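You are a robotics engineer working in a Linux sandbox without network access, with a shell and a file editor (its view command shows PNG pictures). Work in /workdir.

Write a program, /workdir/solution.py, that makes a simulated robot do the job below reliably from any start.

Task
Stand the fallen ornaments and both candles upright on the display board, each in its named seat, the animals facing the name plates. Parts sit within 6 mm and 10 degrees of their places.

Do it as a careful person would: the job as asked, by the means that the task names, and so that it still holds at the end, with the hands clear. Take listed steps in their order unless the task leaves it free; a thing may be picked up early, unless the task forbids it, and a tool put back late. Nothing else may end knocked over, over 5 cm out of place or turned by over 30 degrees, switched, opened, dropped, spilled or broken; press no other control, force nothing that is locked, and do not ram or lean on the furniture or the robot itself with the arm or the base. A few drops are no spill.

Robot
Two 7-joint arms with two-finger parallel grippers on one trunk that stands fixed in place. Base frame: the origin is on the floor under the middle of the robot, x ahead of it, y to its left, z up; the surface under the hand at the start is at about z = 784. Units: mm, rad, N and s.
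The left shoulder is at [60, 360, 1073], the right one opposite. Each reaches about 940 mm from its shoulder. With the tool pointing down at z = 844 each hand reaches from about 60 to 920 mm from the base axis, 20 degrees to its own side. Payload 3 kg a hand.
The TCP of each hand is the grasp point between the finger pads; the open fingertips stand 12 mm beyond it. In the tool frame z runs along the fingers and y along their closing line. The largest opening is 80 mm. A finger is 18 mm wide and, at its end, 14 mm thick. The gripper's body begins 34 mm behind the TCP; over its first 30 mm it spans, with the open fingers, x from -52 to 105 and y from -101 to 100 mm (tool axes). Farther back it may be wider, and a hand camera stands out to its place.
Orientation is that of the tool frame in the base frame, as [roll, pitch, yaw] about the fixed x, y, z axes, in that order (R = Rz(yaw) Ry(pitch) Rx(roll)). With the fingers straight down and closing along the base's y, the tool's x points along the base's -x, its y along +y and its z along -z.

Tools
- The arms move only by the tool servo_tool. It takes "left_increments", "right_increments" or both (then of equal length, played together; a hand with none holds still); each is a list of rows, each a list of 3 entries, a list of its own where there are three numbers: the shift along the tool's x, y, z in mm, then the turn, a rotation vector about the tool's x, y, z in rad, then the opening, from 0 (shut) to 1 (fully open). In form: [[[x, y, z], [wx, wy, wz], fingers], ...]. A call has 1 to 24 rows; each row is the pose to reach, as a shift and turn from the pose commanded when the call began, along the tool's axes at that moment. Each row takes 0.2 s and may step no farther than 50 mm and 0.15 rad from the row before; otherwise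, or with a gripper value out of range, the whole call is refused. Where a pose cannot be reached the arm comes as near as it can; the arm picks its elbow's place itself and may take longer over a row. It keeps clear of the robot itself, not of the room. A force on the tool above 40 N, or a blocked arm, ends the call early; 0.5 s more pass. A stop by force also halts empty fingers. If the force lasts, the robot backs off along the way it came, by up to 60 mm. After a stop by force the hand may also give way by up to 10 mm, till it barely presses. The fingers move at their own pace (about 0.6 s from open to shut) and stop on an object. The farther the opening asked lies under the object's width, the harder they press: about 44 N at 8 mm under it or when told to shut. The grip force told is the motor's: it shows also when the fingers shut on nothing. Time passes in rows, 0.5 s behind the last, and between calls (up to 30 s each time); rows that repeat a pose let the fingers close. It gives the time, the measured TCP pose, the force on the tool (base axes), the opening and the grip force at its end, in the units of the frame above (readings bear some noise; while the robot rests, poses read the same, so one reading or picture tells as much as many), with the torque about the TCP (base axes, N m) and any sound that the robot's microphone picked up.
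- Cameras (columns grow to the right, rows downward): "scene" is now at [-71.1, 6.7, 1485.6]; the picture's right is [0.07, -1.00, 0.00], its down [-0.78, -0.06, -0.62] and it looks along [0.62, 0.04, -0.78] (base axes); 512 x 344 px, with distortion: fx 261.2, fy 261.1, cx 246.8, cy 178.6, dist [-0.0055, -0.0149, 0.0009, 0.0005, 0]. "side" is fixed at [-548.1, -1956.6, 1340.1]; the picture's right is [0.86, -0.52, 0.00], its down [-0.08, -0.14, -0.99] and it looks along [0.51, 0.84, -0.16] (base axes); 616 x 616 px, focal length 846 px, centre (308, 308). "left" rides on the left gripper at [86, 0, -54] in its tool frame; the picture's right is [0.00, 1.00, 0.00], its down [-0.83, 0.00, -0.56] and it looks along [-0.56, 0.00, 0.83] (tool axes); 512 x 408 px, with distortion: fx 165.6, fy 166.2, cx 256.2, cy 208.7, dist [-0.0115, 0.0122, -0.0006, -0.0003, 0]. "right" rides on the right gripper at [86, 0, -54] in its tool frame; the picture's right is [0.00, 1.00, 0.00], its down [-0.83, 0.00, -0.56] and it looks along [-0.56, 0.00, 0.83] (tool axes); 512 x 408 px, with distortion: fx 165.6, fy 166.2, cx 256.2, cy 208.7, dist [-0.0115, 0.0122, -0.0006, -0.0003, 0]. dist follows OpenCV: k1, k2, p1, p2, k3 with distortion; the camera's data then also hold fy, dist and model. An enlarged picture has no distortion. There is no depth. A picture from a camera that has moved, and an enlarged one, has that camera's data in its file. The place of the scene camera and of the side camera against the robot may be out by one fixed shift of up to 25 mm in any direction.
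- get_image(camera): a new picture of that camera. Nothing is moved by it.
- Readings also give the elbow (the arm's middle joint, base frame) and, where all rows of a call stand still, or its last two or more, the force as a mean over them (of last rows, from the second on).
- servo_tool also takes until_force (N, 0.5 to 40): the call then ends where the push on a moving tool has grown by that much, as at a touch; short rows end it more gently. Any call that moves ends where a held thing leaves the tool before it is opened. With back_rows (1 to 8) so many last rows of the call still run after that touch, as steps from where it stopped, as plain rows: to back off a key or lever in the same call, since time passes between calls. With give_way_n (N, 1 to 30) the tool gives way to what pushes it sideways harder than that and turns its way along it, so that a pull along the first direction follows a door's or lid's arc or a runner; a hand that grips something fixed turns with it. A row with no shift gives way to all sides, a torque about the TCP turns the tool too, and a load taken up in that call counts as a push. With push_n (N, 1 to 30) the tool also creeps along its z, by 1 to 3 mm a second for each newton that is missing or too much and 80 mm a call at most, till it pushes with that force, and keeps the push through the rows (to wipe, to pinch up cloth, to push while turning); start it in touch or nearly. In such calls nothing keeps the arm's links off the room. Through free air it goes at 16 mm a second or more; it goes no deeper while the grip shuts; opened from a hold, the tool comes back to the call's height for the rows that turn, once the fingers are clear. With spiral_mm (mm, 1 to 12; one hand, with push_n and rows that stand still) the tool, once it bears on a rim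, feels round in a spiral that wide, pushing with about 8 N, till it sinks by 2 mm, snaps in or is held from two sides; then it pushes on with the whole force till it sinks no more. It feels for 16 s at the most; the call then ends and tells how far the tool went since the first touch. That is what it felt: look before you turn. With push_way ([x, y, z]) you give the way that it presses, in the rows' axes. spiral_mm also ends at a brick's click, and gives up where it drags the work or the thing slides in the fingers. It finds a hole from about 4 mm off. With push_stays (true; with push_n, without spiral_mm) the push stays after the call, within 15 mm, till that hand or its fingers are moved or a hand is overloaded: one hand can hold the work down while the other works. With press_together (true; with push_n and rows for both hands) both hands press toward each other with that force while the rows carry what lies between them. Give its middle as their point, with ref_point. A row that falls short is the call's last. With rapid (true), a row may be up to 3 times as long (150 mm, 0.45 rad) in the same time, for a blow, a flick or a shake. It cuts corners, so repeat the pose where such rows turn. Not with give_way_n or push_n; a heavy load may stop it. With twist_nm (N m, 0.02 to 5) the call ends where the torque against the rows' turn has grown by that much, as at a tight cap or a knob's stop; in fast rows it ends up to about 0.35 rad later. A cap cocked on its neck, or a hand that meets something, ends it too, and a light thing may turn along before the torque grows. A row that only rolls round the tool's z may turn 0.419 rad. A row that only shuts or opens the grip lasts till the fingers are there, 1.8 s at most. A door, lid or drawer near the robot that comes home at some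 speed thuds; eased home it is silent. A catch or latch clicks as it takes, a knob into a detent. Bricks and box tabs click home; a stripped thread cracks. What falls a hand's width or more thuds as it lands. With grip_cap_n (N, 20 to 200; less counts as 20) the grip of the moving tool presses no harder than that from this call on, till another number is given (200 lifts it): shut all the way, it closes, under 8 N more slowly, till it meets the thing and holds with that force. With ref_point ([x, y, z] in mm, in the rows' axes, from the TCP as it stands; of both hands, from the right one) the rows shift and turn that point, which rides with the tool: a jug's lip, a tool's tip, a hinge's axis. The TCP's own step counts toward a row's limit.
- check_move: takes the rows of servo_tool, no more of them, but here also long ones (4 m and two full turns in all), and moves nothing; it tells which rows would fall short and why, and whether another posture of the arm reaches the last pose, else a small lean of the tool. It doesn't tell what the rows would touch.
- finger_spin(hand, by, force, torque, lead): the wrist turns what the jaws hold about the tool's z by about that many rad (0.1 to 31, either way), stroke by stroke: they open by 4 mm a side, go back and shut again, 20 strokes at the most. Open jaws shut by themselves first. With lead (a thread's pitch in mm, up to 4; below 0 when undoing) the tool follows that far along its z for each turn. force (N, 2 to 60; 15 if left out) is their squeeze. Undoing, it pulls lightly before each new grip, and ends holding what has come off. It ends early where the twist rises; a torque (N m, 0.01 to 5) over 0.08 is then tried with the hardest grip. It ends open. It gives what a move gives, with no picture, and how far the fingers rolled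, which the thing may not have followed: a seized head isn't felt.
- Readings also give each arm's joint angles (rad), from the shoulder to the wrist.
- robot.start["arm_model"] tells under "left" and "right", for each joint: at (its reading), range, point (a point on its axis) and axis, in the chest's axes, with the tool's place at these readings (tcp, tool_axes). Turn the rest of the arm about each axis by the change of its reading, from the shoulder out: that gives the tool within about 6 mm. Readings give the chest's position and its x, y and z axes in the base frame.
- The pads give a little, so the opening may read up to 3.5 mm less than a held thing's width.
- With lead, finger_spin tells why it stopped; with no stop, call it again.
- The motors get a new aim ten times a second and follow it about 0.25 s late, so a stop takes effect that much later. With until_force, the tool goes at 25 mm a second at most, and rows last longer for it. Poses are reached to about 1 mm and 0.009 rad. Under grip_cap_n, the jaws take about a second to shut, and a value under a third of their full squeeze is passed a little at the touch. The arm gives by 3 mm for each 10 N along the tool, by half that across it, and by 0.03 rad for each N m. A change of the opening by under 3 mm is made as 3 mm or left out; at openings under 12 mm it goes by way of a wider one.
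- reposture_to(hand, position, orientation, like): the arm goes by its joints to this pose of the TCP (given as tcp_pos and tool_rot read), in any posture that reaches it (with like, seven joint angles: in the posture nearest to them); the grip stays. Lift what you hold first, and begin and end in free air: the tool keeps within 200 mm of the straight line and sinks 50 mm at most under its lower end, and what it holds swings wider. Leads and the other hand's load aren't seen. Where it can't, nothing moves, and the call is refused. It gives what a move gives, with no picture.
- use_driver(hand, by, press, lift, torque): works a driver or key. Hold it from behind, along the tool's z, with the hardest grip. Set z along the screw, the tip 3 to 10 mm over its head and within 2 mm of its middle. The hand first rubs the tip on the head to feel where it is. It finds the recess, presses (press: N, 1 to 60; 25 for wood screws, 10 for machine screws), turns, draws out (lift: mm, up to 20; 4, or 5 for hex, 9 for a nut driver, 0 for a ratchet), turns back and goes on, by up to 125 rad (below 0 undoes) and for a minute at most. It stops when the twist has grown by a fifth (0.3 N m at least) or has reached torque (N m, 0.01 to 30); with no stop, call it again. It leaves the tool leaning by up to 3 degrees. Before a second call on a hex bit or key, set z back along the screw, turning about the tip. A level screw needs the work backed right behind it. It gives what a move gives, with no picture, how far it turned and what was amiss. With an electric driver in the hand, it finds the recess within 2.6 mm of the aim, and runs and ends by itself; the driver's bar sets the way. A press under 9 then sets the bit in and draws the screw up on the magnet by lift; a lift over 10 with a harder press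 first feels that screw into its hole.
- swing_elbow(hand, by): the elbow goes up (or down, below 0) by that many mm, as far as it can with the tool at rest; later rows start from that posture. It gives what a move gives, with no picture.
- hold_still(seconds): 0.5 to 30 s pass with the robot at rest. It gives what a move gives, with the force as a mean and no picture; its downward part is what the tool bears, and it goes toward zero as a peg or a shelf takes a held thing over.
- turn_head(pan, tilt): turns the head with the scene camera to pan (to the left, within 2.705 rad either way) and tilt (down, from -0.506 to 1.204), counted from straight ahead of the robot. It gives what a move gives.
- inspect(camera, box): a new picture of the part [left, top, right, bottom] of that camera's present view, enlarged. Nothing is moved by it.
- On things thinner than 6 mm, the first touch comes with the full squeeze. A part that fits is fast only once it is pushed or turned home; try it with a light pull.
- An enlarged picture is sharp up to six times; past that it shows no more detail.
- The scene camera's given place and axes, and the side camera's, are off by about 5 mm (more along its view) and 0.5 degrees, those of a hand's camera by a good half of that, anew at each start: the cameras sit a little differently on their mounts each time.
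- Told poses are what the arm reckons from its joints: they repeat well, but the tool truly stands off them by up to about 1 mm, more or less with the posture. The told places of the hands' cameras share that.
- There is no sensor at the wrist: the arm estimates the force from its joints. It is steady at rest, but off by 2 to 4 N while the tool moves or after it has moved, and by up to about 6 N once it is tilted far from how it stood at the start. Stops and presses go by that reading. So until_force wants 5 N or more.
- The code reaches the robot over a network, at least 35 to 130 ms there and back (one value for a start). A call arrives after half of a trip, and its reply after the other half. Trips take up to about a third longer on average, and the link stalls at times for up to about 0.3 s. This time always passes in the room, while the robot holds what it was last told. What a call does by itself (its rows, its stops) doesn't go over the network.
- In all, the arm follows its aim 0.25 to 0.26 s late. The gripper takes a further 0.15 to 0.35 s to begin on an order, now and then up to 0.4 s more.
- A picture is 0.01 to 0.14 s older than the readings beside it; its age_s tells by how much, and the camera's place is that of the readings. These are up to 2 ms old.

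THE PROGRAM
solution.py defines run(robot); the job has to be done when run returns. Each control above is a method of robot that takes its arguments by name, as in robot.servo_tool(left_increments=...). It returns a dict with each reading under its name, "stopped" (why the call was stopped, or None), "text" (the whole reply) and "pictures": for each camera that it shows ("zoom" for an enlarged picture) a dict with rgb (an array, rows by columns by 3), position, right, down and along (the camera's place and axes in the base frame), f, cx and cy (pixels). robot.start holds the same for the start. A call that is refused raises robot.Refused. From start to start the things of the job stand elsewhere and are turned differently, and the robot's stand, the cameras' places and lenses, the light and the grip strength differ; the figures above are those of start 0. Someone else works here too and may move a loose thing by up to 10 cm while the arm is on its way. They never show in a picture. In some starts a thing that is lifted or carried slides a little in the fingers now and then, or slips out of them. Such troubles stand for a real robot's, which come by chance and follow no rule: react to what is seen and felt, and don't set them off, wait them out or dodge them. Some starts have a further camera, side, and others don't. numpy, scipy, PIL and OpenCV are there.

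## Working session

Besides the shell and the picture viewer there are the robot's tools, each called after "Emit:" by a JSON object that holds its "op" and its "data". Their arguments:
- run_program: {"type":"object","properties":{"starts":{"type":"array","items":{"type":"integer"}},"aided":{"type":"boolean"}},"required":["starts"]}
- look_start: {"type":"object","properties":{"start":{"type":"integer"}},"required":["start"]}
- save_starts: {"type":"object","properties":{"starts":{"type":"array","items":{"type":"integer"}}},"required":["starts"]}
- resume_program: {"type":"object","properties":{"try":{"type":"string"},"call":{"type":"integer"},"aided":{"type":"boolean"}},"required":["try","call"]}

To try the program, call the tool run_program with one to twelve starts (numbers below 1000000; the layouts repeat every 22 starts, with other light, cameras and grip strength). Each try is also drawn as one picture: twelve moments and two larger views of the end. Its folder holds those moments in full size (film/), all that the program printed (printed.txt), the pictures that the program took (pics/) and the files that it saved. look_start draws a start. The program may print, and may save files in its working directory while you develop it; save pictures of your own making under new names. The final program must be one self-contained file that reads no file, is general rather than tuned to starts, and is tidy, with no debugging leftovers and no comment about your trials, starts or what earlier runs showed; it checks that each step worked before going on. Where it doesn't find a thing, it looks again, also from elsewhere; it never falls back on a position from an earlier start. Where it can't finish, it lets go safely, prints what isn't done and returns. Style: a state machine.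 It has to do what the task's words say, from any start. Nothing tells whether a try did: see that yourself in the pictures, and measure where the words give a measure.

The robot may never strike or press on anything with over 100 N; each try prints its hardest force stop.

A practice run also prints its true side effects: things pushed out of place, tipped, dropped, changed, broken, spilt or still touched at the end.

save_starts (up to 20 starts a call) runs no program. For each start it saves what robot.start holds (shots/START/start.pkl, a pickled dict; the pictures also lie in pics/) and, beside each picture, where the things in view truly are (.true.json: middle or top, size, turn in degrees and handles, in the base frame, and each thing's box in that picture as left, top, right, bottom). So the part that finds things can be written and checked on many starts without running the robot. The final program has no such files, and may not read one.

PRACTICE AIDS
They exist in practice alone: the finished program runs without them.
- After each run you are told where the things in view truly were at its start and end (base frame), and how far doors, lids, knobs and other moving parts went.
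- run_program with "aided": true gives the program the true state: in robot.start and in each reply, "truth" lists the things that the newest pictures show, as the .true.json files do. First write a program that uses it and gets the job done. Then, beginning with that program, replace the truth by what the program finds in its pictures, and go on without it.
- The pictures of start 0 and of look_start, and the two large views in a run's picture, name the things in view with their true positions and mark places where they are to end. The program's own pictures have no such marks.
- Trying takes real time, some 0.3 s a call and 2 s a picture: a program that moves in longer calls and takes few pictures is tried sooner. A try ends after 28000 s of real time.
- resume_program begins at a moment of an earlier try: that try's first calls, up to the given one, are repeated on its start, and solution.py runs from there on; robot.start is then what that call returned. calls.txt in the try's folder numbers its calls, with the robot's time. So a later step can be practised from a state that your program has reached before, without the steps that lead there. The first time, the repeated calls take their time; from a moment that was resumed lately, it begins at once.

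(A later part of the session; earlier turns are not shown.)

View /workdir/runs/045_start303/film.png

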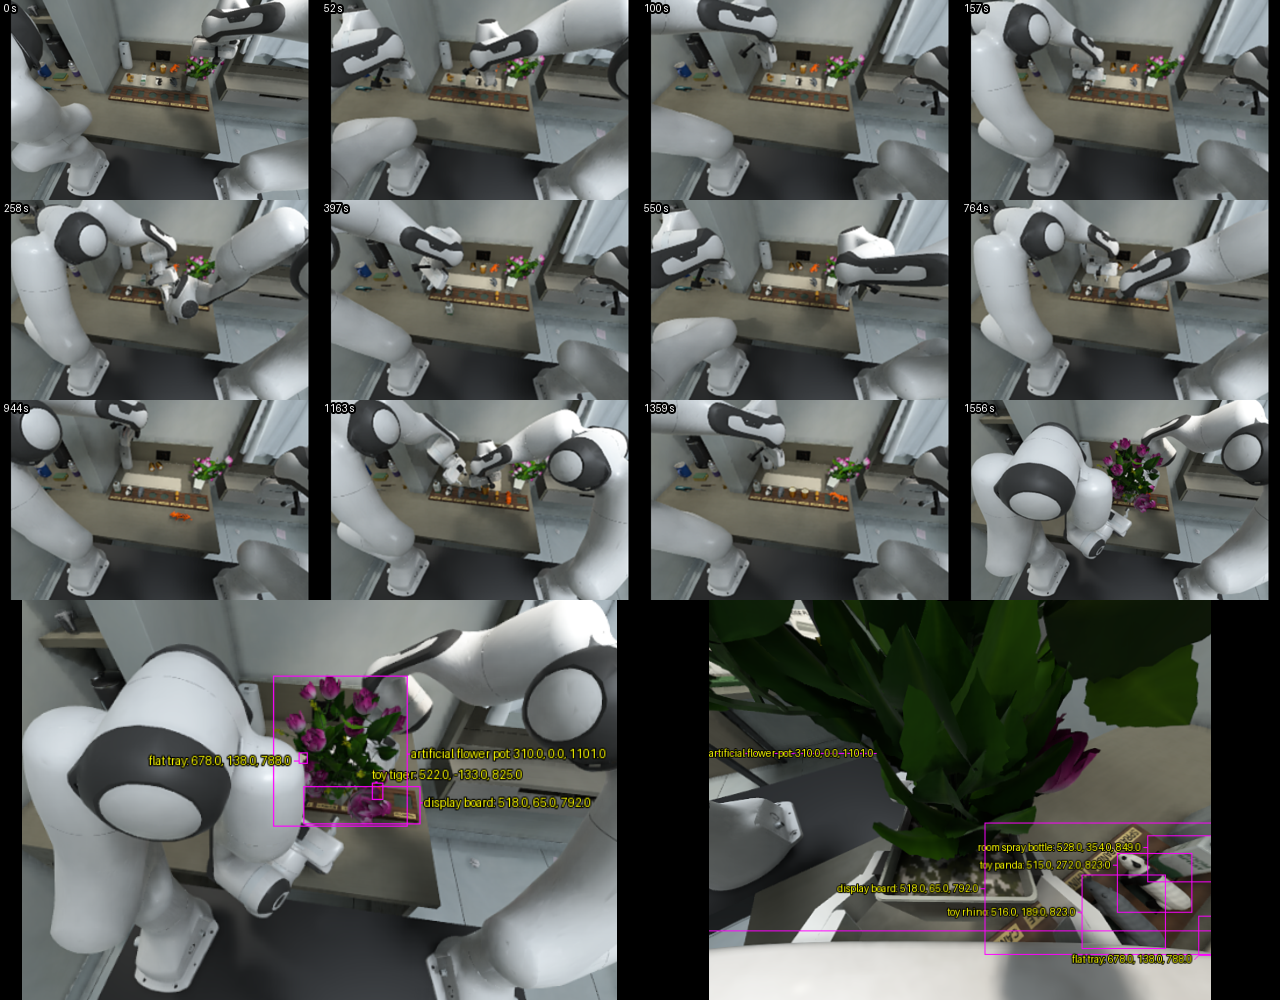

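```bash
cd /workdir && cat > dev/stuck.py <<'EOF'
def stuck_cell():
    st=pickle.load(open('/workdir/runs/045_start303/state.pkl','rb'))
    d=load_rec('042_start303'); i=len(d['views'])-1
    c=cell_at(d,i,0)
    for k in st:
        if k.startswith(('left_','right_')): c.robot.r[k]=st[k]
    c.robot.start['arm_model']=d['start']['arm_model']
    c.readings.update(c.robot.r)
    pot=c.things[-1]; pot.seat=None; pot.pose=None
    R,L=c.hands['right'],c.hands['left']
    gs,tools=takings(pot.shape); best=None
    for g,t in zip(gs,tools):
        f=R.tool@inverse(t); e=np.linalg.norm(apply(f,pot.shape.centre)-(310,0,1101))+abs((math.degrees(math.atan2(f[1,0],f[0,0]))+121+180)%360-180)
        if best is None or e<best[0]: best=(e,Grasp(t,g.width,g.cost),f)
    R.load,R.grasp,R.fingers=pot,best[1],0.; L.fingers=1.; pot.picked_at=best[2]
    return c,best
if __name__=='__main__' and len(sys.argv)>1:
    c,best=stuck_cell(); print(best[0],six(best[2]),apply(best[2],SHAPES['pot'].centre))
    L=c.hands['left']; o=c.obstacles(L)
    print('gap',L.gap(L.joints[None],o,L.width), 'limits',L.arm.low,L.arm.high, 'home',L.home)
    tools,links=L.arm.outline(L.joints[None])
    print(o.hand_gap(tools,80),o.ball_gap(links),ball_gaps(move_balls(tools,Gripper.at(80).points[::3]),L.arm.column))
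    print([round(float(o.ball_gap(links[:,k:k+1])[0])) for k in range(links.shape[1])])
    for k in range(8):
        t=time.time()
        try: w=L.find_way(L.home,o); print('ok',len(w),time.time()-t)
        except Trouble as e: print(e,time.time()-t)
EOF
tools/run.sh dev/stuck.py 1
```

```text
453.5663185136616 [ 260.21 -420.   1048.42  -80.     -0.    -90.  ] [ 300.39 -420.   1055.5 ]
gap [43.13] limits [-2.86 -1.73 -2.86  0.64 -2.86 -0.58 -3.65] [2.86 1.73 2.86 3.04 2.86 3.12 2.08] home [-0.21 -1.01 -0.02  2.85 -0.02  1.3  -0.22]
[104.6] [210.8] [43.13]
[341, 392, 508, 507, 504, 450, 403, 379, 341, 292, 220, 213, 211]
ok 1 0.004085063934326172
ok 1 0.0026082992553710938
ok 1 0.0027141571044921875
ok 1 0.0026121139526367188
ok 1 0.0024394989013671875
ok 1 0.0024003982543945312
ok 1 0.002367734909057617
ok 1 0.002231597900390625
```

```bash
cd /workdir && python3 - <<'EOF'
import re
s=open('dev/stuck.py').read()
s=s.replace("st=pickle.load(open('/workdir/runs/045_start303/state.pkl','rb'))","""st={}
    for l in open('/workdir/runs/045_start303/printed.txt'):
        m=__import__('re').match(r'((?:left|right)_[a-z_ ]+?) ([-\\d\\[].*)',l)
        if m: st[m.group(1)]=eval(m.group(2))""")
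open('dev/stuck.py','w').write(s)
EOF
tools/run.sh dev/stuck.py 1
```

```text
100.01772141194249 [ 352.87   19.08 1057.45 -151.79   -0.24 -120.63] [ 369.39    9.12 1021.5 ]
gap [31.77] limits [-2.86 -1.73 -2.86  0.64 -2.86 -0.58 -3.65] [2.86 1.73 2.86 3.04 2.86 3.12 2.08] home [-0.21 -1.01 -0.02  2.85 -0.02  1.3  -0.22]
[31.77] [109.68] [197.44]
[368, 377, 379, 319, 272, 258, 253, 255, 234, 183, 111, 110, 113]
ok 3 0.2935316562652588
ok 3 0.21238422393798828
ok 3 0.2907991409301758
ok 3 0.210862398147583
ok 3 0.765418291091919
ok 3 0.266737699508667
ok 3 0.4015359878540039
ok 3 0.25277233123779297
```

```bash
cd /workdir && python3 - <<'EOF'
s=open('dev/stuck.py').read()
s=s.replace("e=np.linalg.norm(apply(f,pot.shape.centre)-(310,0,1101))+","e=5*abs(math.degrees(math.acos(f[2,2]))-10)+np.linalg.norm(apply(f,(40,-48.6,163))-(310,0,1101))+")
open('dev/stuck.py','w').write(s)
EOF
tools/run.sh dev/stuck.py 1; grep -n '"pot"' -A22 src/35_shapes.py | tail -40
```

```text
181.3945776999007 [384.69  -0.32 944.14  -0.25  -8.21 -30.6 ] [379.77   2.79 984.52]
gap [33.21] limits [-2.86 -1.73 -2.86  0.64 -2.86 -0.58 -3.65] [2.86 1.73 2.86 3.04 2.86 3.12 2.08] home [-0.21 -1.01 -0.02  2.85 -0.02  1.3  -0.22]
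[33.21] [54.44] [197.44]
[368, 377, 379, 141, 70, 54, 63, 73, 94, 115, 111, 110, 113]
no clear way for the left hand 2.182140827178955
no clear way for the left hand 1.3999006748199463
no clear way for the left hand 1.462552547454834
no clear way for the left hand 1.5612072944641113
no clear way for the left hand 0.9449968338012695
no clear way for the left hand 0.958371639251709
no clear way for the left hand 1.3182930946350098
no clear way for the left hand 1.6840298175811768
278:    "pot": Shape(
279-        [("white", SQUARE, [(24.3, 0, 2.5, 2.5), (33.1, 0, 78.6, 3.0)])],
280-        "leaf", ((0, 0), (0, 84)), pot_grips((54, 64), range(60, 121, 10)) + pot_grips((34, 44), (60, 70, 80)),
281-        pot_grips((34, 44), range(90, 121, 10)), folds=4, creases=pot_creases(),
282-        leans=((-65, 0), (-60, -31), (0, -48), (33, -40), (55, 0), (63, 27)),
283-        foliage=[(-49, -10, 95, 14), (-2, -36, 98, 18), (10, 0, 114, 33), (-86, -4, 131, 36), (-41, 16, 135, 51),
284-                 (-34, 64, 138, 29), (-86, -56, 142, 24), (-142, -36, 150, 20), (-34, -88, 154, 27), (-30, -4, 162, 63),
285-                 (-96, 12, 168, 48), (-2, -36, 182, 50), (-90, -72, 194, 36), (-106, -136, 198, 27), (-58, -100, 210, 42),
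286-                 (-58, 48, 210, 40), (-16, -114, 222, 42), (-22, 0, 226, 74), (-86, -160, 234, 23), (-134, -144, 240, 36),
287-                 (-46, -12, 238, 58), (18, -60, 242, 39), (18, 84, 262, 23), (-76, -128, 270, 30), (2, -44, 270, 56),
288-                 (10, -120, 274, 21), (-18, -32, 282, 49), (26, -76, 298, 40), (34, 62, 302, 32), (18, 0, 294, 44)]),
289-}
```

```bash
cd /workdir && grep -n "class Trouble" -B2 -A10 src/10_geometry.py && PYTHONPATH=tools python3 - <<'EOF'
from sub import *
sub('src/40_hand.py','''            raise Trouble(f"the {self.name} hand's goal is not clear")''','''            raise Blocked(f"the {self.name} hand's goal is not clear")''')
sub('src/40_hand.py','''        raise Trouble(f"no clear way for the {self.name} hand")''','''        raise Blocked(f"no clear way for the {self.name} hand")''')
sub('src/40_hand.py','''        """Takes the hand to the first of its homes that the things on the table leave room for."""
        self.home = self.homes[np.minimum(self.gap(self.homes, self.cell.obstacles(), self.width), 5).argmax()]
        if np.abs(self.joints - self.home).max() > 0.15:
            self.travel(self.home)
''','''        """Takes the hand to the first of its homes that the things on the table leave room for."""
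        self.home = self.homes[np.minimum(self.gap(self.homes, self.cell.obstacles(), self.width), 5).argmax()]
        if np.abs(self.joints - self.home).max() > 0.15:
            try:
                self.travel(self.home)
            except Blocked:
                self.other.step_aside()
                self.travel(self.home)

    def step_aside(self):
        """Makes room for the other hand by a straight move away from it. A load stays over the table."""
        obstacles, load, tool = self.cell.obstacles(self), self.load_balls(), self.tool
        least = min(FREE_GAP, self.gap(self.joints[None], obstacles, self.width, load)[0]) - 1
        apart = (tool - self.other.tool)[:3, 3]
        ways = unit([way for way in itertools.product((-1, 0, 1), (-1, 0, 1), (0, 0.5)) if any(way)])
        gains = ways @ unit(apart) - 0.5 * ways[:, 2]
        for way in ways[np.argsort(-gains)[:(gains > 0).sum()]] if np.linalg.norm(apart) < 450 else ():
            tools = np.array([shifted(tool, way * distance) for distance in range(10, 91, 10)])
            path = self.arm.follow(self.joints, tools)
            over_table = load is None or self.cell.on_table(tools[-1, :3, 3] + 100 * way)
            if over_table and path is not None and self.gap(path, obstacles, self.width, load).min() > least:
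                self.line(tools[-1], 10, PULL_N)
                return
''')
sub('src/90_job.py','''                self.troubles += 1
                self.load_troubles += 1
                if self.thing:
                    self.thing.setbacks += 1
''','''                self.troubles += 1
                if self.thing and state != self.recover:
                    self.thing.setbacks += 1
                    self.load_troubles += 1
''')
sub('src/70_plans.py','''        costs += np.maximum(0, AMPLE_POT_ROOM + 20 - ball_gaps(move_balls(places, shape.balls), wanted_room)) / 30
''','''        costs += np.maximum(0, AMPLE_POT_ROOM + 20 - ball_gaps(move_balls(places, shape.balls), wanted_room)) / 30
    else:
        costs += np.maximum(0, TUMBLING_ROOM + FURNITURE[0][0][1] - np.array(sites)[:, 1]) / 100
''')
sub('src/70_plans.py','''FINGER_ROOM, POT_ROOM, AMPLE_POT_ROOM = 25.0, 40.0, 130.0
''','''FINGER_ROOM, POT_ROOM, AMPLE_POT_ROOM = 25.0, 40.0, 130.0
TUMBLING_ROOM = 330.0                 # from the table's open end, in case a thing slips out of the hand
''')
EOF
```

```text
20-
21-
22:class Trouble(Exception):
23-    """A step did not work; the state machine recovers and looks again."""
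24-
25-
26-class Refusal(Trouble):
27-    """The robot would not do a call, and nothing has moved."""
28-
29-
30-# ------------------------------------------------------------------ geometry
31-
32-DEG = math.pi / 180
```

```bash
cd /workdir && PYTHONPATH=tools python3 - <<'EOF'
from sub import *
sub('src/10_geometry.py','''    """The robot would not do a call, and nothing has moved."""
''','''    """The robot would not do a call, and nothing has moved."""


class Blocked(Trouble):
    """No way was found that is clear of everything."""
''')
EOF
cat > dev/stuck2.py <<'EOF'
for k in range(4):
    c,best=stuck_cell(); R,L=c.hands['right'],c.hands['left']
    f=pose(turn(Z,0)); frame=best[2]@pose(turn(Z,90*k)); R.grasp=Grasp(inverse(frame)@R.tool,R.grasp.width)
    c.robot.r['right_width']=70; 
    old=c.robot.servo_tool
    def st(**kw):
        r=old(**kw); c.robot.r['right_width']=r['right_width']=70; return r
    c.robot.servo_tool=st
    print('turn',k,'gap',L.gap(L.joints[None],c.obstacles(L),L.width).round())
    for n in range(4):
        try: L.park(); print('  parked after',n,'right at',R.tool[:3,3].round(),len(c.robot.trace)); break
        except Trouble as e: print('  ',e,'right at',R.tool[:3,3].round(),'left at',L.tool[:3,3].round())
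    r=plan_seating(R,R.load,R.grasp); print('  seat',r and r.cost)
    if r: r.enter(); print('  entered',[t for t in c.robot.trace if t[0]=='right'])
EOF
cat dev/stuck.py dev/stuck2.py > /tmp/s2.py; tools/run.sh /tmp/s2.py
```

```text
turn 0 gap [33.]
  parked after 0 right at [ 463.  -72. 1012.] 5
  seat 2.5537395339058504
  entered [('right', array([ 550., -266.,  922.])), ('right', array([ 529., -256.,  904.]))]
turn 1 gap [33.]
  parked after 0 right at [ 399.   -8. 1012.] 7
  seat 2.8279321484199365
  entered [('right', array([ 529., -256.,  904.]))]
turn 2 gap [33.]
  parked after 0 right at [ 399.   -8. 1012.] 6
  seat 2.541848036630148
  entered [('right', array([ 513., -259.,  929.])), ('right', array([ 529., -256.,  904.]))]
turn 3 gap [33.]
  parked after 0 right at [ 463.  -72. 1012.] 6
  seat 2.55373953390585
  entered [('right', array([ 550., -266.,  922.])), ('right', array([ 529., -256.,  904.]))]
```

Emit:
{"op": "save_starts", "data": {"starts": [303]}}

```text
shots/303: start.pkl, pics/000_scene.true.json, pics/000_right.true.json, pics/000_left.true.json, pics/000_side.true.json
```

```bash
cd /workdir && cat > dev/r303.py <<'EOF'
def run(robot):
    d=pickle.load(open('/workdir/runs/042_start303/rec.pkl','rb'))
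    j=restore(robot,'042_start303',len(d['views'])-1,False); c=j.cell
    pot=c.things[-1]; pot.seat=pot.pose=None; R,L=c.hands['right'],c.hands['left']
    frame=pose(Rotation.from_euler('xyz',(-0.25,-8.21,-30.6),degrees=True).as_matrix(),(384.69,-0.32,944.14))
    R.load,R.grasp,R.fingers=pot,Grasp(inverse(frame)@R.tool,72.),0.; L.fingers=1.; pot.picked_at=frame
    v=c.cameras['scene'].look([(*apply(frame,Z*160),300)])
    m,frame=best_foliage(pot.shape,frame,v); R.grasp=Grasp(inverse(frame)@R.tool,72.); print(m,six(frame))
    j.thing=pot; j.purposes=('stand',)
    sa=Hand.step_aside
    def step(s): a=s.tool[:3,3]; sa(s); print('step aside',s.name,a,s.tool[:3,3])
    Hand.step_aside=step
    try: go(j,j.recover)
    finally: dump(c)
EOF
tools/build.sh dev/record.py dev/trace.py dev/resume.py dev/r303.py
```

```text
2847 /workdir/solution.py
```

Emit:
{"op": "resume_program", "data": {"try": "041_start303", "call": 891, "aided": true}}

```text
start 303: the program ran to its end; ended at 1618 s after 38 calls; force stops 0; side effects: none; picture: runs/047_start303/film.png
truly, at the start (base frame, mm): room spray bottle middle [681.0, 198.0, 806.0], turned -86.0 degrees; toy panda middle [677.0, 83.0, 807.0], turned -3.0 degrees; toy rhino middle [674.0, -34.0, 809.0], turned -173.0 degrees; gold candle middle [839.0, 149.0, 809.0], turned -82.0 degrees; gold candle middle [811.0, 63.0, 815.0], turned -82.0 degrees; toy lion middle [681.0, 310.0, 803.0], turned 5.0 degrees; toy tiger middle [860.0, -35.0, 801.0], turned 162.0 degrees; artificial flower pot middle [763.0, -225.0, 877.0], turned -104.0 degrees; display board middle [518.0, 65.0, 792.0], turned -90.0 degrees; candle snuffer middle [537.0, 708.0, 802.0], turned -88.0 degrees; gas lighter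 middle [475.0, 862.0, 794.0], turned -90.0 degrees
truly, at the end (base frame, mm): room spray bottle middle [528.0, 354.0, 849.0], turned 0.0 degrees; toy panda middle [515.0, 272.0, 823.0], turned 180.0 degrees; toy rhino middle [516.0, 189.0, 823.0], turned 180.0 degrees; gold candle middle [529.0, 23.0, 826.0], turned -17.0 degrees; gold candle middle [529.0, 106.0, 826.0], turned -145.0 degrees; toy lion middle [521.0, -58.0, 826.0], turned 180.0 degrees; toy tiger middle [522.0, -133.0, 825.0], turned -180.0 degrees; artificial flower pot middle [488.0, -182.0, 958.0], turned 180.0 degrees
truly, parts that move: air freshener lid turns from 0 (shut) to 92 (open) degrees: -0 at the start, -0 to -0 on the way, -0 at the end; socket switch turns from -6 (shut) to 6 (open) degrees: -5.9 at the start, -5.9 to -5.9 on the way, -5.9 at the end
1.0 [384.69  -0.32 944.14  -0.25  -8.21 -30.6 ]
step aside right [ 398.9   -8.4 1012.3] [ 462.5  -71.9 1012.7]
the pot stands in its seat
All things stand in their seats.
```

```bash
cd /workdir && cp -r src /tmp/src_bak_048 && tools/build.sh dev/record.py dev/trace.py
```

```text
2809 /workdir/solution.py
```

Emit:
{"op": "run_program", "data": {"starts": [312,313,314,315,316,317,318,319,320,321,322,323], "aided": true}}

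```text
start 312: the program ran to its end; ended at 1110 s after 685 calls; force stops 0; side effects: none; picture: runs/048_start312/film.png
truly, at the start (base frame, mm): room spray bottle middle [675.0, 187.0, 806.0], turned -84.0 degrees; toy panda middle [675.0, 72.0, 807.0], turned -1.0 degrees; toy rhino middle [677.0, -45.0, 809.0], turned -170.0 degrees; gold candle middle [823.0, 206.0, 809.0], turned -110.0 degrees; gold candle middle [830.0, 116.0, 815.0], turned -69.0 degrees; toy lion middle [671.0, 299.0, 803.0], turned 7.0 degrees; toy tiger middle [862.0, -24.0, 801.0], turned 156.0 degrees; artificial flower pot middle [763.0, -225.0, 877.0], turned -104.0 degrees; display board middle [518.0, 65.0, 792.0], turned -90.0 degrees; candle snuffer middle [537.0, 708.0, 802.0], turned -88.0 degrees; gas lighter middle [475.0, 862.0, 794.0], turned -90.0 degrees
truly, at the end (base frame, mm): room spray bottle middle [529.0, 354.0, 849.0], turned -1.0 degrees; toy panda middle [514.0, 271.0, 823.0], turned 180.0 degrees; toy rhino middle [517.0, 188.0, 823.0], turned 180.0 degrees; gold candle middle [529.0, 24.0, 826.0], turned -144.0 degrees; gold candle middle [528.0, 106.0, 826.0], turned -80.0 degrees; toy lion middle [522.0, -59.0, 826.0], turned -180.0 degrees; toy tiger middle [521.0, -134.0, 825.0], turned -180.0 degrees; artificial flower pot middle [489.0, -182.0, 958.0], turned 179.0 degrees
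truly, parts that move: air freshener lid turns from 0 (shut) to 92 (open) degrees: -0 at the start, -0 to -0 on the way, -0 at the end; socket switch turns from -6 (shut) to 6 (open) degrees: -6 at the start, -6 to -6 on the way, -6 at the end; small spray bottle trigger turns from 0 (shut) to 20 (open) degrees: -0 at the start, -0 to -0 on the way, -0 at the end; air freshener lid catch slides from 0 (shut) to 4 (open) mm: -0 at the start, -0 to -0 on the way, -0 at the end
the panda stands in its seat
the lion stands in its seat
the spray stands in its seat
the candle stands in its seat
the candle stands in its seat
the rhino stands in its seat
the tiger stands in its seat
the pot stands in its seat
All things stand in their seats.

start 313: the program ran to its end; ended at 1387 s after 810 calls; force stops 0; side effects: none; picture: runs/048_start313/film.png
truly, at the start (base frame, mm): room spray bottle middle [677.0, 185.0, 806.0], turned -84.0 degrees; toy panda middle [677.0, 70.0, 807.0], turned -1.0 degrees; toy rhino middle [678.0, -48.0, 809.0], turned -171.0 degrees; gold candle middle [841.0, 238.0, 809.0], turned -116.0 degrees; gold candle middle [798.0, 65.0, 815.0], turned -94.0 degrees; toy lion middle [674.0, 297.0, 803.0], turned 6.0 degrees; toy tiger middle [869.0, -29.0, 801.0], turned 165.0 degrees; artificial flower pot middle [763.0, -225.0, 877.0], turned -104.0 degrees; display board middle [518.0, 65.0, 792.0], turned -90.0 degrees; lighter trigger middle [472.0, 893.0, 794.0], slid to -0.0 (shut 0.0, open 7.0); candle snuffer middle [537.0, 708.0, 802.0], turned -88.0 degrees; gas lighter middle [475.0, 862.0, 794.0], turned -90.0 degrees; flat tray middle [676.0, 124.0, 788.0], turned -89.0 degrees
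truly, at the end (base frame, mm): room spray bottle middle [530.0, 353.0, 849.0], turned 0.0 degrees; toy panda middle [516.0, 271.0, 823.0], turned -180.0 degrees; toy rhino middle [517.0, 188.0, 823.0], turned 180.0 degrees; gold candle middle [529.0, 22.0, 826.0], turned 5.0 degrees; gold candle middle [528.0, 105.0, 826.0], turned -165.0 degrees; toy lion middle [521.0, -58.0, 826.0], turned -180.0 degrees; toy tiger middle [520.0, -134.0, 825.0], turned -180.0 degrees; artificial flower pot middle [489.0, -181.0, 958.0], turned 180.0 degrees
truly, parts that move: lighter trigger slides from 0 (shut) to 7 (open) mm: -0 at the start, -0 to -0 on the way, -0 at the end; air freshener lid turns from 0 (shut) to 92 (open) degrees: -0 at the start, -0 to -0 on the way, -0 at the end; socket switch turns from -6 (shut) to 6 (open) degrees: -6 at the start, -6 to -6 on the way, -6 at the end; small spray bottle trigger turns from 0 (shut) to 20 (open) degrees: -0 at the start, -0 to -0 on the way, -0 at the end
the panda stands in its seat
the lion stands in its seat
place: the spray slipped out of the left hand
the panda stands in its seat
the spray stands in its seat
the candle stands in its seat
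the candle stands in its seat
the rhino stands in its seat
the tiger stands in its seat
the pot stands in its seat
All things stand in their seats.

start 314: the program ran to its end; ended at 1062 s after 618 calls; force stops 0; side effects: none; picture: runs/048_start314/film.png
truly, at the start (base frame, mm): room spray bottle middle [674.0, 191.0, 806.0], turned -85.0 degrees; toy panda middle [672.0, 75.0, 807.0], turned -2.0 degrees; toy rhino middle [671.0, -42.0, 809.0], turned -172.0 degrees; gold candle middle [824.0, 162.0, 809.0], turned -88.0 degrees; gold candle middle [812.0, 79.0, 815.0], turned -53.0 degrees; toy lion middle [672.0, 302.0, 803.0], turned 6.0 degrees; toy tiger middle [855.0, -24.0, 801.0], turned 174.0 degrees; artificial flower pot middle [763.0, -225.0, 877.0], turned -104.0 degrees; display board middle [518.0, 65.0, 792.0], turned -90.0 degrees; lighter trigger middle [472.0, 893.0, 794.0], slid to -0.0 (shut 0.0, open 7.0); candle snuffer middle [537.0, 708.0, 802.0], turned -88.0 degrees; gas lighter middle [475.0, 862.0, 794.0], turned -90.0 degrees; flat tray middle [672.0, 130.0, 788.0], turned -90.0 degrees; top desk drawer middle [389.0, 816.0, 647.0], slid to 0.0 (shut 0.0, open 360.0)
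truly, at the end (base frame, mm): room spray bottle middle [529.0, 354.0, 849.0], turned 0.0 degrees; toy panda middle [515.0, 271.0, 823.0], turned -180.0 degrees; toy rhino middle [517.0, 189.0, 823.0], turned 180.0 degrees; gold candle middle [528.0, 22.0, 826.0], turned -84.0 degrees; gold candle middle [528.0, 107.0, 826.0], turned -63.0 degrees; toy lion middle [522.0, -58.0, 826.0], turned 180.0 degrees; toy tiger middle [520.0, -136.0, 825.0], turned -180.0 degrees; artificial flower pot middle [488.0, -182.0, 958.0], turned 180.0 degrees
truly, parts that move: lighter trigger slides from 0 (shut) to 7 (open) mm: -0 at the start, -0 to -0 on the way, -0 at the end; top desk drawer slides from 0 (shut) to 360 (open) mm: 0 at the start, 0 to 0 on the way, 0 at the end; air freshener lid turns from 0 (shut) to 92 (open) degrees: -0 at the start, -0 to -0 on the way, -0 at the end; socket switch turns from -6 (shut) to 6 (open) degrees: -6 at the start, -6 to -6 on the way, -6 at the end; small spray bottle trigger turns from 0 (shut) to 20 (open) degrees: -0 at the start, -0 to -0 on the way, -0 at the end; spray button slides from 0 (shut) to 2 (open) mm: -0 at the start, -0 to -0 on the way, -0 at the end
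the panda stands in its seat
the lion stands in its seat
the spray stands in its seat
the candle stands in its seat
the candle stands in its seat
the rhino stands in its seat
the tiger stands in its seat
the pot stands in its seat
All things stand in their seats.

start 315: the program ran to its end; ended at 1068 s after 629 calls; force stops 0; side effects: none; picture: runs/048_start315/film.png
truly, at the start (base frame, mm): room spray bottle middle [678.0, 211.0, 806.0], turned -84.0 degrees; toy panda middle [678.0, 95.0, 807.0], turned -1.0 degrees; toy rhino middle [680.0, -22.0, 809.0], turned -170.0 degrees; gold candle middle [812.0, 201.0, 809.0], turned -95.0 degrees; gold candle middle [821.0, 89.0, 815.0], turned -62.0 degrees; toy lion middle [674.0, 322.0, 803.0], turned 7.0 degrees; toy tiger middle [855.0, -26.0, 801.0], turned 148.0 degrees; artificial flower pot middle [763.0, -225.0, 877.0], turned -104.0 degrees; display board middle [518.0, 65.0, 792.0], turned -90.0 degrees; lighter trigger middle [472.0, 893.0, 794.0], slid to -0.0 (shut 0.0, open 7.0); candle snuffer middle [537.0, 708.0, 802.0], turned -88.0 degrees; gas lighter middle [475.0, 862.0, 794.0], turned -90.0 degrees; flat tray middle [677.0, 150.0, 788.0], turned -89.0 degrees; top desk drawer middle [389.0, 816.0, 647.0], slid to 0.0 (shut 0.0, open 360.0)
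truly, at the end (base frame, mm): room spray bottle middle [529.0, 354.0, 849.0], turned 0.0 degrees; toy panda middle [516.0, 271.0, 823.0], turned 180.0 degrees; toy rhino middle [517.0, 188.0, 823.0], turned -180.0 degrees; gold candle middle [529.0, 23.0, 826.0], turned -54.0 degrees; gold candle middle [529.0, 107.0, 826.0], turned -62.0 degrees; toy lion middle [522.0, -58.0, 826.0], turned 180.0 degrees; toy tiger middle [521.0, -134.0, 825.0], turned -179.0 degrees; artificial flower pot middle [488.0, -182.0, 958.0], turned 180.0 degrees
truly, parts that move: lighter trigger slides from 0 (shut) to 7 (open) mm: -0 at the start, -0 to -0 on the way, -0 at the end; top desk drawer slides from 0 (shut) to 360 (open) mm: 0 at the start, 0 to 0 on the way, 0 at the end; air freshener lid turns from 0 (shut) to 92 (open) degrees: -0 at the start, -0 to -0 on the way, -0 at the end; socket switch turns from -6 (shut) to 6 (open) degrees: -6 at the start, -6 to -6 on the way, -6 at the end
the panda stands in its seat
the rhino stands in its seat
the lion stands in its seat
the spray stands in its seat
the candle stands in its seat
the candle stands in its seat
the tiger stands in its seat
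the pot stands in its seat
All things stand in their seats.

start 316: the program ran to its end; ended at 1109 s after 668 calls; force stops 0; side effects: none; picture: runs/048_start316/film.png
truly, at the start (base frame, mm): room spray bottle middle [673.0, 205.0, 806.0], turned -86.0 degrees; toy panda middle [670.0, 90.0, 807.0], turned -3.0 degrees; toy rhino middle [668.0, -28.0, 809.0], turned -172.0 degrees; gold candle middle [800.0, 203.0, 809.0], turned -98.0 degrees; gold candle middle [798.0, 73.0, 815.0], turned -65.0 degrees; toy lion middle [672.0, 317.0, 803.0], turned 5.0 degrees; toy tiger middle [870.0, -36.0, 801.0], turned 157.0 degrees; artificial flower pot middle [763.0, -225.0, 877.0], turned -104.0 degrees; display board middle [518.0, 65.0, 792.0], turned -90.0 degrees; lighter trigger middle [472.0, 893.0, 794.0], slid to -0.0 (shut 0.0, open 7.0); candle snuffer middle [537.0, 708.0, 802.0], turned -88.0 degrees; gas lighter middle [475.0, 862.0, 794.0], turned -90.0 degrees; flat tray middle [670.0, 144.0, 788.0], turned -91.0 degrees; top desk drawer middle [389.0, 816.0, 647.0], slid to 0.0 (shut 0.0, open 360.0); socket switch middle [941.0, 53.0, 854.0], turned to -6.0 degrees (shut -6.0, open 6.0)
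truly, at the end (base frame, mm): room spray bottle middle [529.0, 354.0, 849.0], turned 0.0 degrees; toy panda middle [515.0, 271.0, 823.0], turned 180.0 degrees; toy rhino middle [516.0, 189.0, 823.0], turned 180.0 degrees; gold candle middle [528.0, 21.0, 826.0], turned -54.0 degrees; gold candle middle [529.0, 106.0, 826.0], turned -74.0 degrees; toy lion middle [522.0, -58.0, 826.0], turned 179.0 degrees; toy tiger middle [521.0, -133.0, 825.0], turned 179.0 degrees; artificial flower pot middle [488.0, -180.0, 958.0], turned 179.0 degrees
truly, parts that move: lighter trigger slides from 0 (shut) to 7 (open) mm: -0 at the start, -0 to -0 on the way, -0 at the end; top desk drawer slides from 0 (shut) to 360 (open) mm: 0 at the start, 0 to 0 on the way, 0 at the end; socket switch turns from -6 (shut) to 6 (open) degrees: -6 at the start, -6 to -6 on the way, -6 at the end; air freshener lid turns from 0 (shut) to 92 (open) degrees: -0 at the start, -0 to -0 on the way, -0 at the end
the panda stands in its seat
the rhino stands in its seat
the lion stands in its seat
the spray stands in its seat
the candle stands in its seat
the candle stands in its seat
the tiger stands in its seat
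the pot stands in its seat
All things stand in their seats.

start 317: the program ran to its end; ended at 950 s after 577 calls; force stops 0; side effects: none; picture: runs/048_start317/film.png
truly, at the start (base frame, mm): room spray bottle middle [674.0, 191.0, 806.0], turned -85.0 degrees; toy panda middle [672.0, 75.0, 807.0], turned -2.0 degrees; toy rhino middle [671.0, -42.0, 809.0], turned -172.0 degrees; gold candle middle [816.0, 171.0, 809.0], turned -53.0 degrees; gold candle middle [815.0, 79.0, 815.0], turned -92.0 degrees; toy lion middle [672.0, 302.0, 803.0], turned 6.0 degrees; toy tiger middle [851.0, -45.0, 801.0], turned 159.0 degrees; artificial flower pot middle [763.0, -225.0, 877.0], turned -104.0 degrees; lighter trigger middle [472.0, 893.0, 794.0], slid to -0.0 (shut 0.0, open 7.0); candle snuffer middle [537.0, 708.0, 802.0], turned -88.0 degrees; display board middle [518.0, 65.0, 792.0], turned -90.0 degrees; gas lighter middle [475.0, 862.0, 794.0], turned -90.0 degrees
truly, at the end (base frame, mm): room spray bottle middle [529.0, 354.0, 849.0], turned 0.0 degrees; toy panda middle [515.0, 271.0, 823.0], turned 180.0 degrees; toy rhino middle [516.0, 189.0, 823.0], turned 180.0 degrees; gold candle middle [529.0, 23.0, 826.0], turned 46.0 degrees; gold candle middle [529.0, 106.0, 826.0], turned -102.0 degrees; toy lion middle [522.0, -58.0, 826.0], turned 179.0 degrees; toy tiger middle [521.0, -135.0, 825.0], turned 180.0 degrees; artificial flower pot middle [488.0, -182.0, 958.0], turned 179.0 degrees
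truly, parts that move: lighter trigger slides from 0 (shut) to 7 (open) mm: -0 at the start, -0 to -0 on the way, -0 at the end; small spray bottle trigger turns from 0 (shut) to 20 (open) degrees: -0 at the start, -0 to -0 on the way, -0 at the end; air freshener lid turns from 0 (shut) to 92 (open) degrees: -0 at the start, -0 to -0 on the way, -0 at the end; socket switch turns from -6 (shut) to 6 (open) degrees: -6 at the start, -6 to -6 on the way, -6 at the end; air freshener lid catch slides from 0 (shut) to 4 (open) mm: -0 at the start, -0 to -0 on the way, -0 at the end; spray button slides from 0 (shut) to 2 (open) mm: -0 at the start, -0 to -0 on the way, -0 at the end
the panda stands in its seat
the rhino stands in its seat
the lion stands in its seat
the spray stands in its seat
the candle stands in its seat
the candle stands in its seat
the tiger stands in its seat
the pot stands in its seat
All things stand in their seats.

start 318: the program ran to its end; ended at 1180 s after 689 calls; force stops 0; side effects: none; picture: runs/048_start318/film.png
truly, at the start (base frame, mm): room spray bottle middle [674.0, 212.0, 806.0], turned -86.0 degrees; toy panda middle [670.0, 97.0, 807.0], turned -3.0 degrees; toy rhino middle [668.0, -20.0, 809.0], turned -172.0 degrees; gold candle middle [834.0, 201.0, 809.0], turned -110.0 degrees; gold candle middle [820.0, 112.0, 815.0], turned -51.0 degrees; toy lion middle [673.0, 324.0, 803.0], turned 5.0 degrees; toy tiger middle [863.0, -27.0, 801.0], turned 175.0 degrees; artificial flower pot middle [763.0, -225.0, 877.0], turned -104.0 degrees; display board middle [518.0, 65.0, 792.0], turned -90.0 degrees; flat tray middle [671.0, 152.0, 788.0], turned -91.0 degrees; socket switch middle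 [941.0, 53.0, 854.0], turned to -6.0 degrees (shut -6.0, open 6.0); candle snuffer middle [537.0, 709.0, 802.0], turned -88.0 degrees; gas lighter middle [475.0, 863.0, 794.0], turned -90.0 degrees
truly, at the end (base frame, mm): room spray bottle middle [530.0, 354.0, 849.0], turned 0.0 degrees; toy panda middle [515.0, 272.0, 823.0], turned 180.0 degrees; toy rhino middle [516.0, 189.0, 823.0], turned 180.0 degrees; gold candle middle [529.0, 23.0, 826.0], turned -175.0 degrees; gold candle middle [528.0, 107.0, 826.0], turned -62.0 degrees; toy lion middle [522.0, -57.0, 826.0], turned 180.0 degrees; toy tiger middle [521.0, -135.0, 825.0], turned -180.0 degrees; artificial flower pot middle [488.0, -182.0, 958.0], turned -180.0 degrees
truly, parts that move: socket switch turns from -6 (shut) to 6 (open) degrees: -6 at the start, -6 to -6 on the way, -6 at the end; small spray bottle trigger turns from 0 (shut) to 20 (open) degrees: -0 at the start, -0 to -0 on the way, -0 at the end; air freshener lid turns from 0 (shut) to 92 (open) degrees: -0 at the start, -0 to -0 on the way, -0 at the end
the panda stands in its seat
the lion stands in its seat
the spray stands in its seat
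the candle stands in its seat
the candle stands in its seat
the rhino stands in its seat
the tiger stands in its seat
the pot stands in its seat
All things stand in their seats.

start 319: the program ran to its end; ended at 996 s after 620 calls; force stops 0; side effects: none; picture: runs/048_start319/film.png
truly, at the start (base frame, mm): room spray bottle middle [674.0, 191.0, 806.0], turned -85.0 degrees; toy panda middle [672.0, 75.0, 807.0], turned -2.0 degrees; toy rhino middle [671.0, -42.0, 809.0], turned -172.0 degrees; gold candle middle [802.0, 240.0, 809.0], turned -54.0 degrees; gold candle middle [813.0, 67.0, 815.0], turned -100.0 degrees; toy lion middle [672.0, 303.0, 803.0], turned 6.0 degrees; toy tiger middle [860.0, -46.0, 801.0], turned 169.0 degrees; artificial flower pot middle [763.0, -225.0, 877.0], turned -104.0 degrees; display board middle [518.0, 65.0, 792.0], turned -90.0 degrees; candle snuffer middle [537.0, 709.0, 802.0], turned -88.0 degrees; gas lighter middle [475.0, 863.0, 794.0], turned -90.0 degrees
truly, at the end (base frame, mm): room spray bottle middle [529.0, 354.0, 849.0], turned -90.0 degrees; toy panda middle [515.0, 272.0, 823.0], turned -180.0 degrees; toy rhino middle [516.0, 188.0, 823.0], turned 180.0 degrees; gold candle middle [529.0, 23.0, 826.0], turned 6.0 degrees; gold candle middle [528.0, 107.0, 826.0], turned -121.0 degrees; toy lion middle [522.0, -57.0, 826.0], turned 180.0 degrees; toy tiger middle [521.0, -134.0, 825.0], turned 180.0 degrees; artificial flower pot middle [488.0, -182.0, 958.0], turned 179.0 degrees
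truly, parts that move: small spray bottle trigger turns from 0 (shut) to 20 (open) degrees: -0 at the start, -0 to -0 on the way, -0 at the end; air freshener lid catch slides from 0 (shut) to 4 (open) mm: -0 at the start, -0 to -0 on the way, -0 at the end; air freshener lid turns from 0 (shut) to 92 (open) degrees: -0 at the start, -0 to -0 on the way, -0 at the end; spray button slides from 0 (shut) to 2 (open) mm: -0 at the start, -0 to -0 on the way, -0 at the end; socket switch turns from -6 (shut) to 6 (open) degrees: -6 at the start, -6 to -6 on the way, -6 at the end
the panda stands in its seat
the rhino stands in its seat
the lion stands in its seat
the spray stands in its seat
the candle stands in its seat
the candle stands in its seat
the tiger stands in its seat
the pot stands in its seat
All things stand in their seats.

start 320: the program ran to its end; ended at 1175 s after 726 calls; force stops 0; side effects: none; picture: runs/048_start320/film.png
truly, at the start (base frame, mm): room spray bottle middle [674.0, 41.0, 806.0], turned -85.0 degrees; toy panda middle [672.0, -75.0, 807.0], turned -2.0 degrees; toy rhino middle [671.0, -192.0, 809.0], turned -172.0 degrees; gold candle middle [813.0, 4.0, 809.0], turned -55.0 degrees; gold candle middle [792.0, -79.0, 815.0], turned -85.0 degrees; toy lion middle [672.0, 152.0, 803.0], turned 6.0 degrees; toy tiger middle [863.0, -181.0, 801.0], turned 155.0 degrees; artificial flower pot middle [763.0, -375.0, 877.0], turned -104.0 degrees; air freshener lid catch middle [867.0, 165.0, 992.0], slid to -0.0 (shut 0.0, open 4.0); spray button middle [885.0, 165.0, 996.0], slid to -0.0 (shut 0.0, open 2.0); air freshener lid middle [857.0, 164.0, 892.0], turned to -0.0 degrees (shut 0.0, open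 92.0); air freshener middle [877.0, 165.0, 890.0], turned -89.0 degrees; display board middle [518.0, -85.0, 792.0], turned -90.0 degrees; refill can middle [881.0, 164.0, 867.0], turned -82.0 degrees; flat tray middle [672.0, -20.0, 788.0], turned -90.0 degrees
truly, at the end (base frame, mm): room spray bottle middle [529.0, 204.0, 849.0], turned 0.0 degrees; toy panda middle [515.0, 121.0, 823.0], turned -180.0 degrees; toy rhino middle [517.0, 39.0, 823.0], turned -180.0 degrees; gold candle middle [527.0, -126.0, 826.0], turned -47.0 degrees; gold candle middle [529.0, -43.0, 826.0], turned 12.0 degrees; toy lion middle [522.0, -208.0, 826.0], turned -180.0 degrees; toy tiger middle [521.0, -285.0, 825.0], turned 180.0 degrees; artificial flower pot middle [490.0, -332.0, 958.0], turned 179.0 degrees; candle snuffer middle [537.0, 558.0, 802.0], turned -88.0 degrees
truly, parts that move: air freshener lid catch slides from 0 (shut) to 4 (open) mm: -0 at the start, -0 to -0 on the way, -0 at the end; spray button slides from 0 (shut) to 2 (open) mm: -0 at the start, -0 to -0 on the way, -0 at the end; air freshener lid turns from 0 (shut) to 92 (open) degrees: -0 at the start, -0 to -0 on the way, -0 at the end; socket switch turns from -6 (shut) to 6 (open) degrees: -6 at the start, -6 to -6 on the way, -6 at the end
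the panda stands in its seat
the rhino stands in its seat
the lion stands in its seat
the spray stands in its seat
pass_on: the candle slipped out of the right hand
the candle stands in its seat
the candle stands in its seat
the tiger stands in its seat
the pot stands in its seat
All things stand in their seats.

start 321: the program ran to its end; ended at 1150 s after 707 calls; force stops 0; side effects: none; picture: runs/048_start321/film.png
truly, at the start (base frame, mm): room spray bottle middle [676.0, 73.0, 806.0], turned -84.0 degrees; toy panda middle [676.0, -42.0, 807.0], turned -1.0 degrees; toy rhino middle [677.0, -159.0, 809.0], turned -171.0 degrees; gold candle middle [825.0, 90.0, 809.0], turned -53.0 degrees; gold candle middle [797.0, -65.0, 815.0], turned -86.0 degrees; toy lion middle [673.0, 185.0, 803.0], turned 6.0 degrees; toy tiger middle [852.0, -157.0, 801.0], turned 168.0 degrees; artificial flower pot middle [763.0, -375.0, 877.0], turned -104.0 degrees; air freshener lid catch middle [889.0, 217.0, 992.0], slid to -0.0 (shut 0.0, open 4.0); spray button middle [906.0, 220.0, 996.0], slid to -0.0 (shut 0.0, open 2.0); flat tray middle [675.0, 12.0, 788.0], turned -89.0 degrees; air freshener lid middle [879.0, 216.0, 892.0], turned to -0.0 degrees (shut 0.0, open 92.0); air freshener middle [899.0, 219.0, 890.0], turned -80.0 degrees; refill can middle [903.0, 218.0, 867.0], turned -74.0 degrees; display board middle [518.0, -85.0, 792.0], turned -90.0 degrees
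truly, at the end (base frame, mm): room spray bottle middle [529.0, 205.0, 849.0], turned 0.0 degrees; toy panda middle [515.0, 121.0, 823.0], turned -180.0 degrees; toy rhino middle [517.0, 38.0, 823.0], turned 180.0 degrees; gold candle middle [529.0, -128.0, 826.0], turned 6.0 degrees; gold candle middle [529.0, -44.0, 826.0], turned -86.0 degrees; toy lion middle [522.0, -208.0, 826.0], turned 180.0 degrees; toy tiger middle [521.0, -285.0, 825.0], turned -180.0 degrees; artificial flower pot middle [489.0, -333.0, 958.0], turned 180.0 degrees; candle snuffer middle [537.0, 558.0, 802.0], turned -88.0 degrees
truly, parts that move: air freshener lid catch slides from 0 (shut) to 4 (open) mm: -0 at the start, -0 to -0 on the way, -0 at the end; spray button slides from 0 (shut) to 2 (open) mm: -0 at the start, -0 to -0 on the way, -0 at the end; air freshener lid turns from 0 (shut) to 92 (open) degrees: -0 at the start, -0 to -0 on the way, -0 at the end; socket switch turns from -6 (shut) to 6 (open) degrees: -6 at the start, -6 to -6 on the way, -6 at the end; air freshener switch slides from 0 (shut) to 14 (open) mm: 0 at the start, 0 to 0 on the way, 0 at the end
the panda stands in its seat
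the rhino stands in its seat
the lion stands in its seat
the spray stands in its seat
the candle stands in its seat
the candle stands in its seat
the tiger stands in its seat
the pot stands in its seat
All things stand in their seats.

start 322: the program ran to its end; ended at 1057 s after 617 calls; force stops 1, the hardest at 40 N; side effects: none; picture: runs/048_start322/film.png
truly, at the start (base frame, mm): room spray bottle middle [679.0, 197.0, 806.0], turned -86.0 degrees; toy panda middle [675.0, 82.0, 807.0], turned -3.0 degrees; toy rhino middle [672.0, -35.0, 809.0], turned -173.0 degrees; gold candle middle [815.0, 262.0, 809.0], turned -74.0 degrees; gold candle middle [817.0, 109.0, 815.0], turned -73.0 degrees; toy lion middle [679.0, 309.0, 803.0], turned 5.0 degrees; toy tiger middle [864.0, -30.0, 801.0], turned 154.0 degrees; artificial flower pot middle [763.0, -225.0, 877.0], turned -104.0 degrees; display board middle [518.0, 65.0, 792.0], turned -90.0 degrees; flat tray middle [676.0, 137.0, 788.0], turned -91.0 degrees; candle snuffer middle [537.0, 708.0, 802.0], turned -88.0 degrees; gas lighter middle [475.0, 862.0, 794.0], turned -90.0 degrees
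truly, at the end (base frame, mm): room spray bottle middle [529.0, 354.0, 849.0], turned 0.0 degrees; toy panda middle [516.0, 272.0, 823.0], turned 180.0 degrees; toy rhino middle [516.0, 188.0, 823.0], turned 180.0 degrees; gold candle middle [529.0, 23.0, 826.0], turned -84.0 degrees; gold candle middle [528.0, 106.0, 826.0], turned -82.0 degrees; toy lion middle [522.0, -58.0, 826.0], turned 179.0 degrees; toy tiger middle [521.0, -134.0, 825.0], turned 180.0 degrees; artificial flower pot middle [489.0, -182.0, 958.0], turned 179.0 degrees
truly, parts that move: air freshener lid turns from 0 (shut) to 92 (open) degrees: -0 at the start, -0 to -0 on the way, -0 at the end; air freshener lid catch slides from 0 (shut) to 4 (open) mm: -0 at the start, -0 to -0 on the way, -0 at the end; spray button slides from 0 (shut) to 2 (open) mm: -0 at the start, -0 to -0 on the way, -0 at the end; socket switch turns from -6 (shut) to 6 (open) degrees: -6 at the start, -6 to -6 on the way, -6 at the end; small spray bottle trigger turns from 0 (shut) to 20 (open) degrees: -0 at the start, -0 to -0 on the way, -0 at the end
the panda stands in its seat
the rhino stands in its seat
the lion stands in its seat
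the spray stands in its seat
the candle stands in its seat
the candle stands in its seat
the tiger stands in its seat
the pot stands in its seat
All things stand in their seats.

start 323: the program ran to its end; ended at 1105 s after 665 calls; force stops 0; side effects: none; picture: runs/048_start323/film.png
truly, at the start (base frame, mm): room spray bottle middle [674.0, 191.0, 806.0], turned -85.0 degrees; toy panda middle [672.0, 75.0, 807.0], turned -2.0 degrees; toy rhino middle [671.0, -42.0, 809.0], turned -172.0 degrees; gold candle middle [806.0, 221.0, 809.0], turned -82.0 degrees; gold candle middle [801.0, 108.0, 815.0], turned -96.0 degrees; toy lion middle [672.0, 302.0, 803.0], turned 6.0 degrees; toy tiger middle [857.0, 9.0, 801.0], turned 174.0 degrees; artificial flower pot middle [763.0, -225.0, 877.0], turned -104.0 degrees; lighter trigger middle [472.0, 893.0, 794.0], slid to -0.0 (shut 0.0, open 7.0); candle snuffer middle [537.0, 708.0, 802.0], turned -88.0 degrees; gas lighter middle [475.0, 862.0, 794.0], turned -90.0 degrees; top desk drawer middle [389.0, 816.0, 647.0], slid to 0.0 (shut 0.0, open 360.0)
truly, at the end (base frame, mm): room spray bottle middle [529.0, 354.0, 849.0], turned 0.0 degrees; toy panda middle [514.0, 271.0, 823.0], turned 180.0 degrees; toy rhino middle [516.0, 189.0, 823.0], turned 179.0 degrees; gold candle middle [528.0, 23.0, 826.0], turned 35.0 degrees; gold candle middle [530.0, 106.0, 826.0], turned -96.0 degrees; toy lion middle [523.0, -57.0, 826.0], turned 180.0 degrees; toy tiger middle [521.0, -134.0, 825.0], turned -179.0 degrees; artificial flower pot middle [489.0, -182.0, 958.0], turned -180.0 degrees
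truly, parts that move: lighter trigger slides from 0 (shut) to 7 (open) mm: -0 at the start, -0 to -0 on the way, -0 at the end; top desk drawer slides from 0 (shut) to 360 (open) mm: 0 at the start, 0 to 0 on the way, 0 at the end; air freshener lid turns from 0 (shut) to 92 (open) degrees: -0 at the start, -0 to -0 on the way, -0 at the end; socket switch turns from -6 (shut) to 6 (open) degrees: -6 at the start, -6 to -6 on the way, -6 at the end; small spray bottle trigger turns from 0 (shut) to 20 (open) degrees: -0 at the start, -0 to -0 on the way, -0 at the end; air freshener switch slides from 0 (shut) to 14 (open) mm: 0 at the start, 0 to 0 on the way, 0 at the end
the panda stands in its seat
the lion stands in its seat
the spray stands in its seat
the candle stands in its seat
the candle stands in its seat
the tiger stands in its seat
the rhino stands in its seat
the pot stands in its seat
All things stand in their seats.
```

```bash
cd /workdir; grep -n "stop " runs/048_start322/log.txt | grep -v "changed by as" | cut -c1-220; echo; grep -n "stop " runs/048_start322/log.txt | python3 -c "
import sys,re,numpy as np
for l in sys.stdin:
    f=np.array(re.findall(r'\[([^\]]*)\]',l)[-1].split(),float)
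    if np.linalg.norm(f)>14: print(l[:200].rstrip())
"; grep -c "TROUBLE\|HOPFAIL" runs/048_*/log.txt; grep -n "SOUND\|BOARD\|WATCHSEAT\|HOPFAIL" runs/048_*/log.txt | cut -c1-200 | head -30
```

```text
175:      stop 373 servo_tool left stopped in row 1 (left hand): the force on the tool passed its limit a [529.3 353.7 867.6] [ 1.9  2.6 -2.6]

runs/048_start312/log.txt:0
runs/048_start313/log.txt:2
runs/048_start314/log.txt:0
runs/048_start315/log.txt:0
runs/048_start316/log.txt:0
runs/048_start317/log.txt:0
runs/048_start318/log.txt:0
runs/048_start319/log.txt:0
runs/048_start320/log.txt:2
runs/048_start321/log.txt:0
runs/048_start322/log.txt:0
runs/048_start323/log.txt:0
runs/048_start313/log.txt:104:      HOPFAIL left [ 0.22 -0.03  0.04  2.41 -0.32  1.31 -0.32] [ 0.23  0.14 -0.01  2.37 -0.84  1.   -0.75] [ 0.21  0.14  0.    2.37 -0.84  1.   -0.75] 53.0 39.0 39.0 othe
runs/048_start320/log.txt:172:      HOPFAIL right [ 0.43  1.34  0.05  0.61 -0.02  1.03 -0.16] [ 0.46  0.69  0.08  1.32  0.29  1.49 -1.22] [ 0.39  1.    0.12  1.09  0.16  0.99 -0.63] -1.0 130.0 32.0 ot
```

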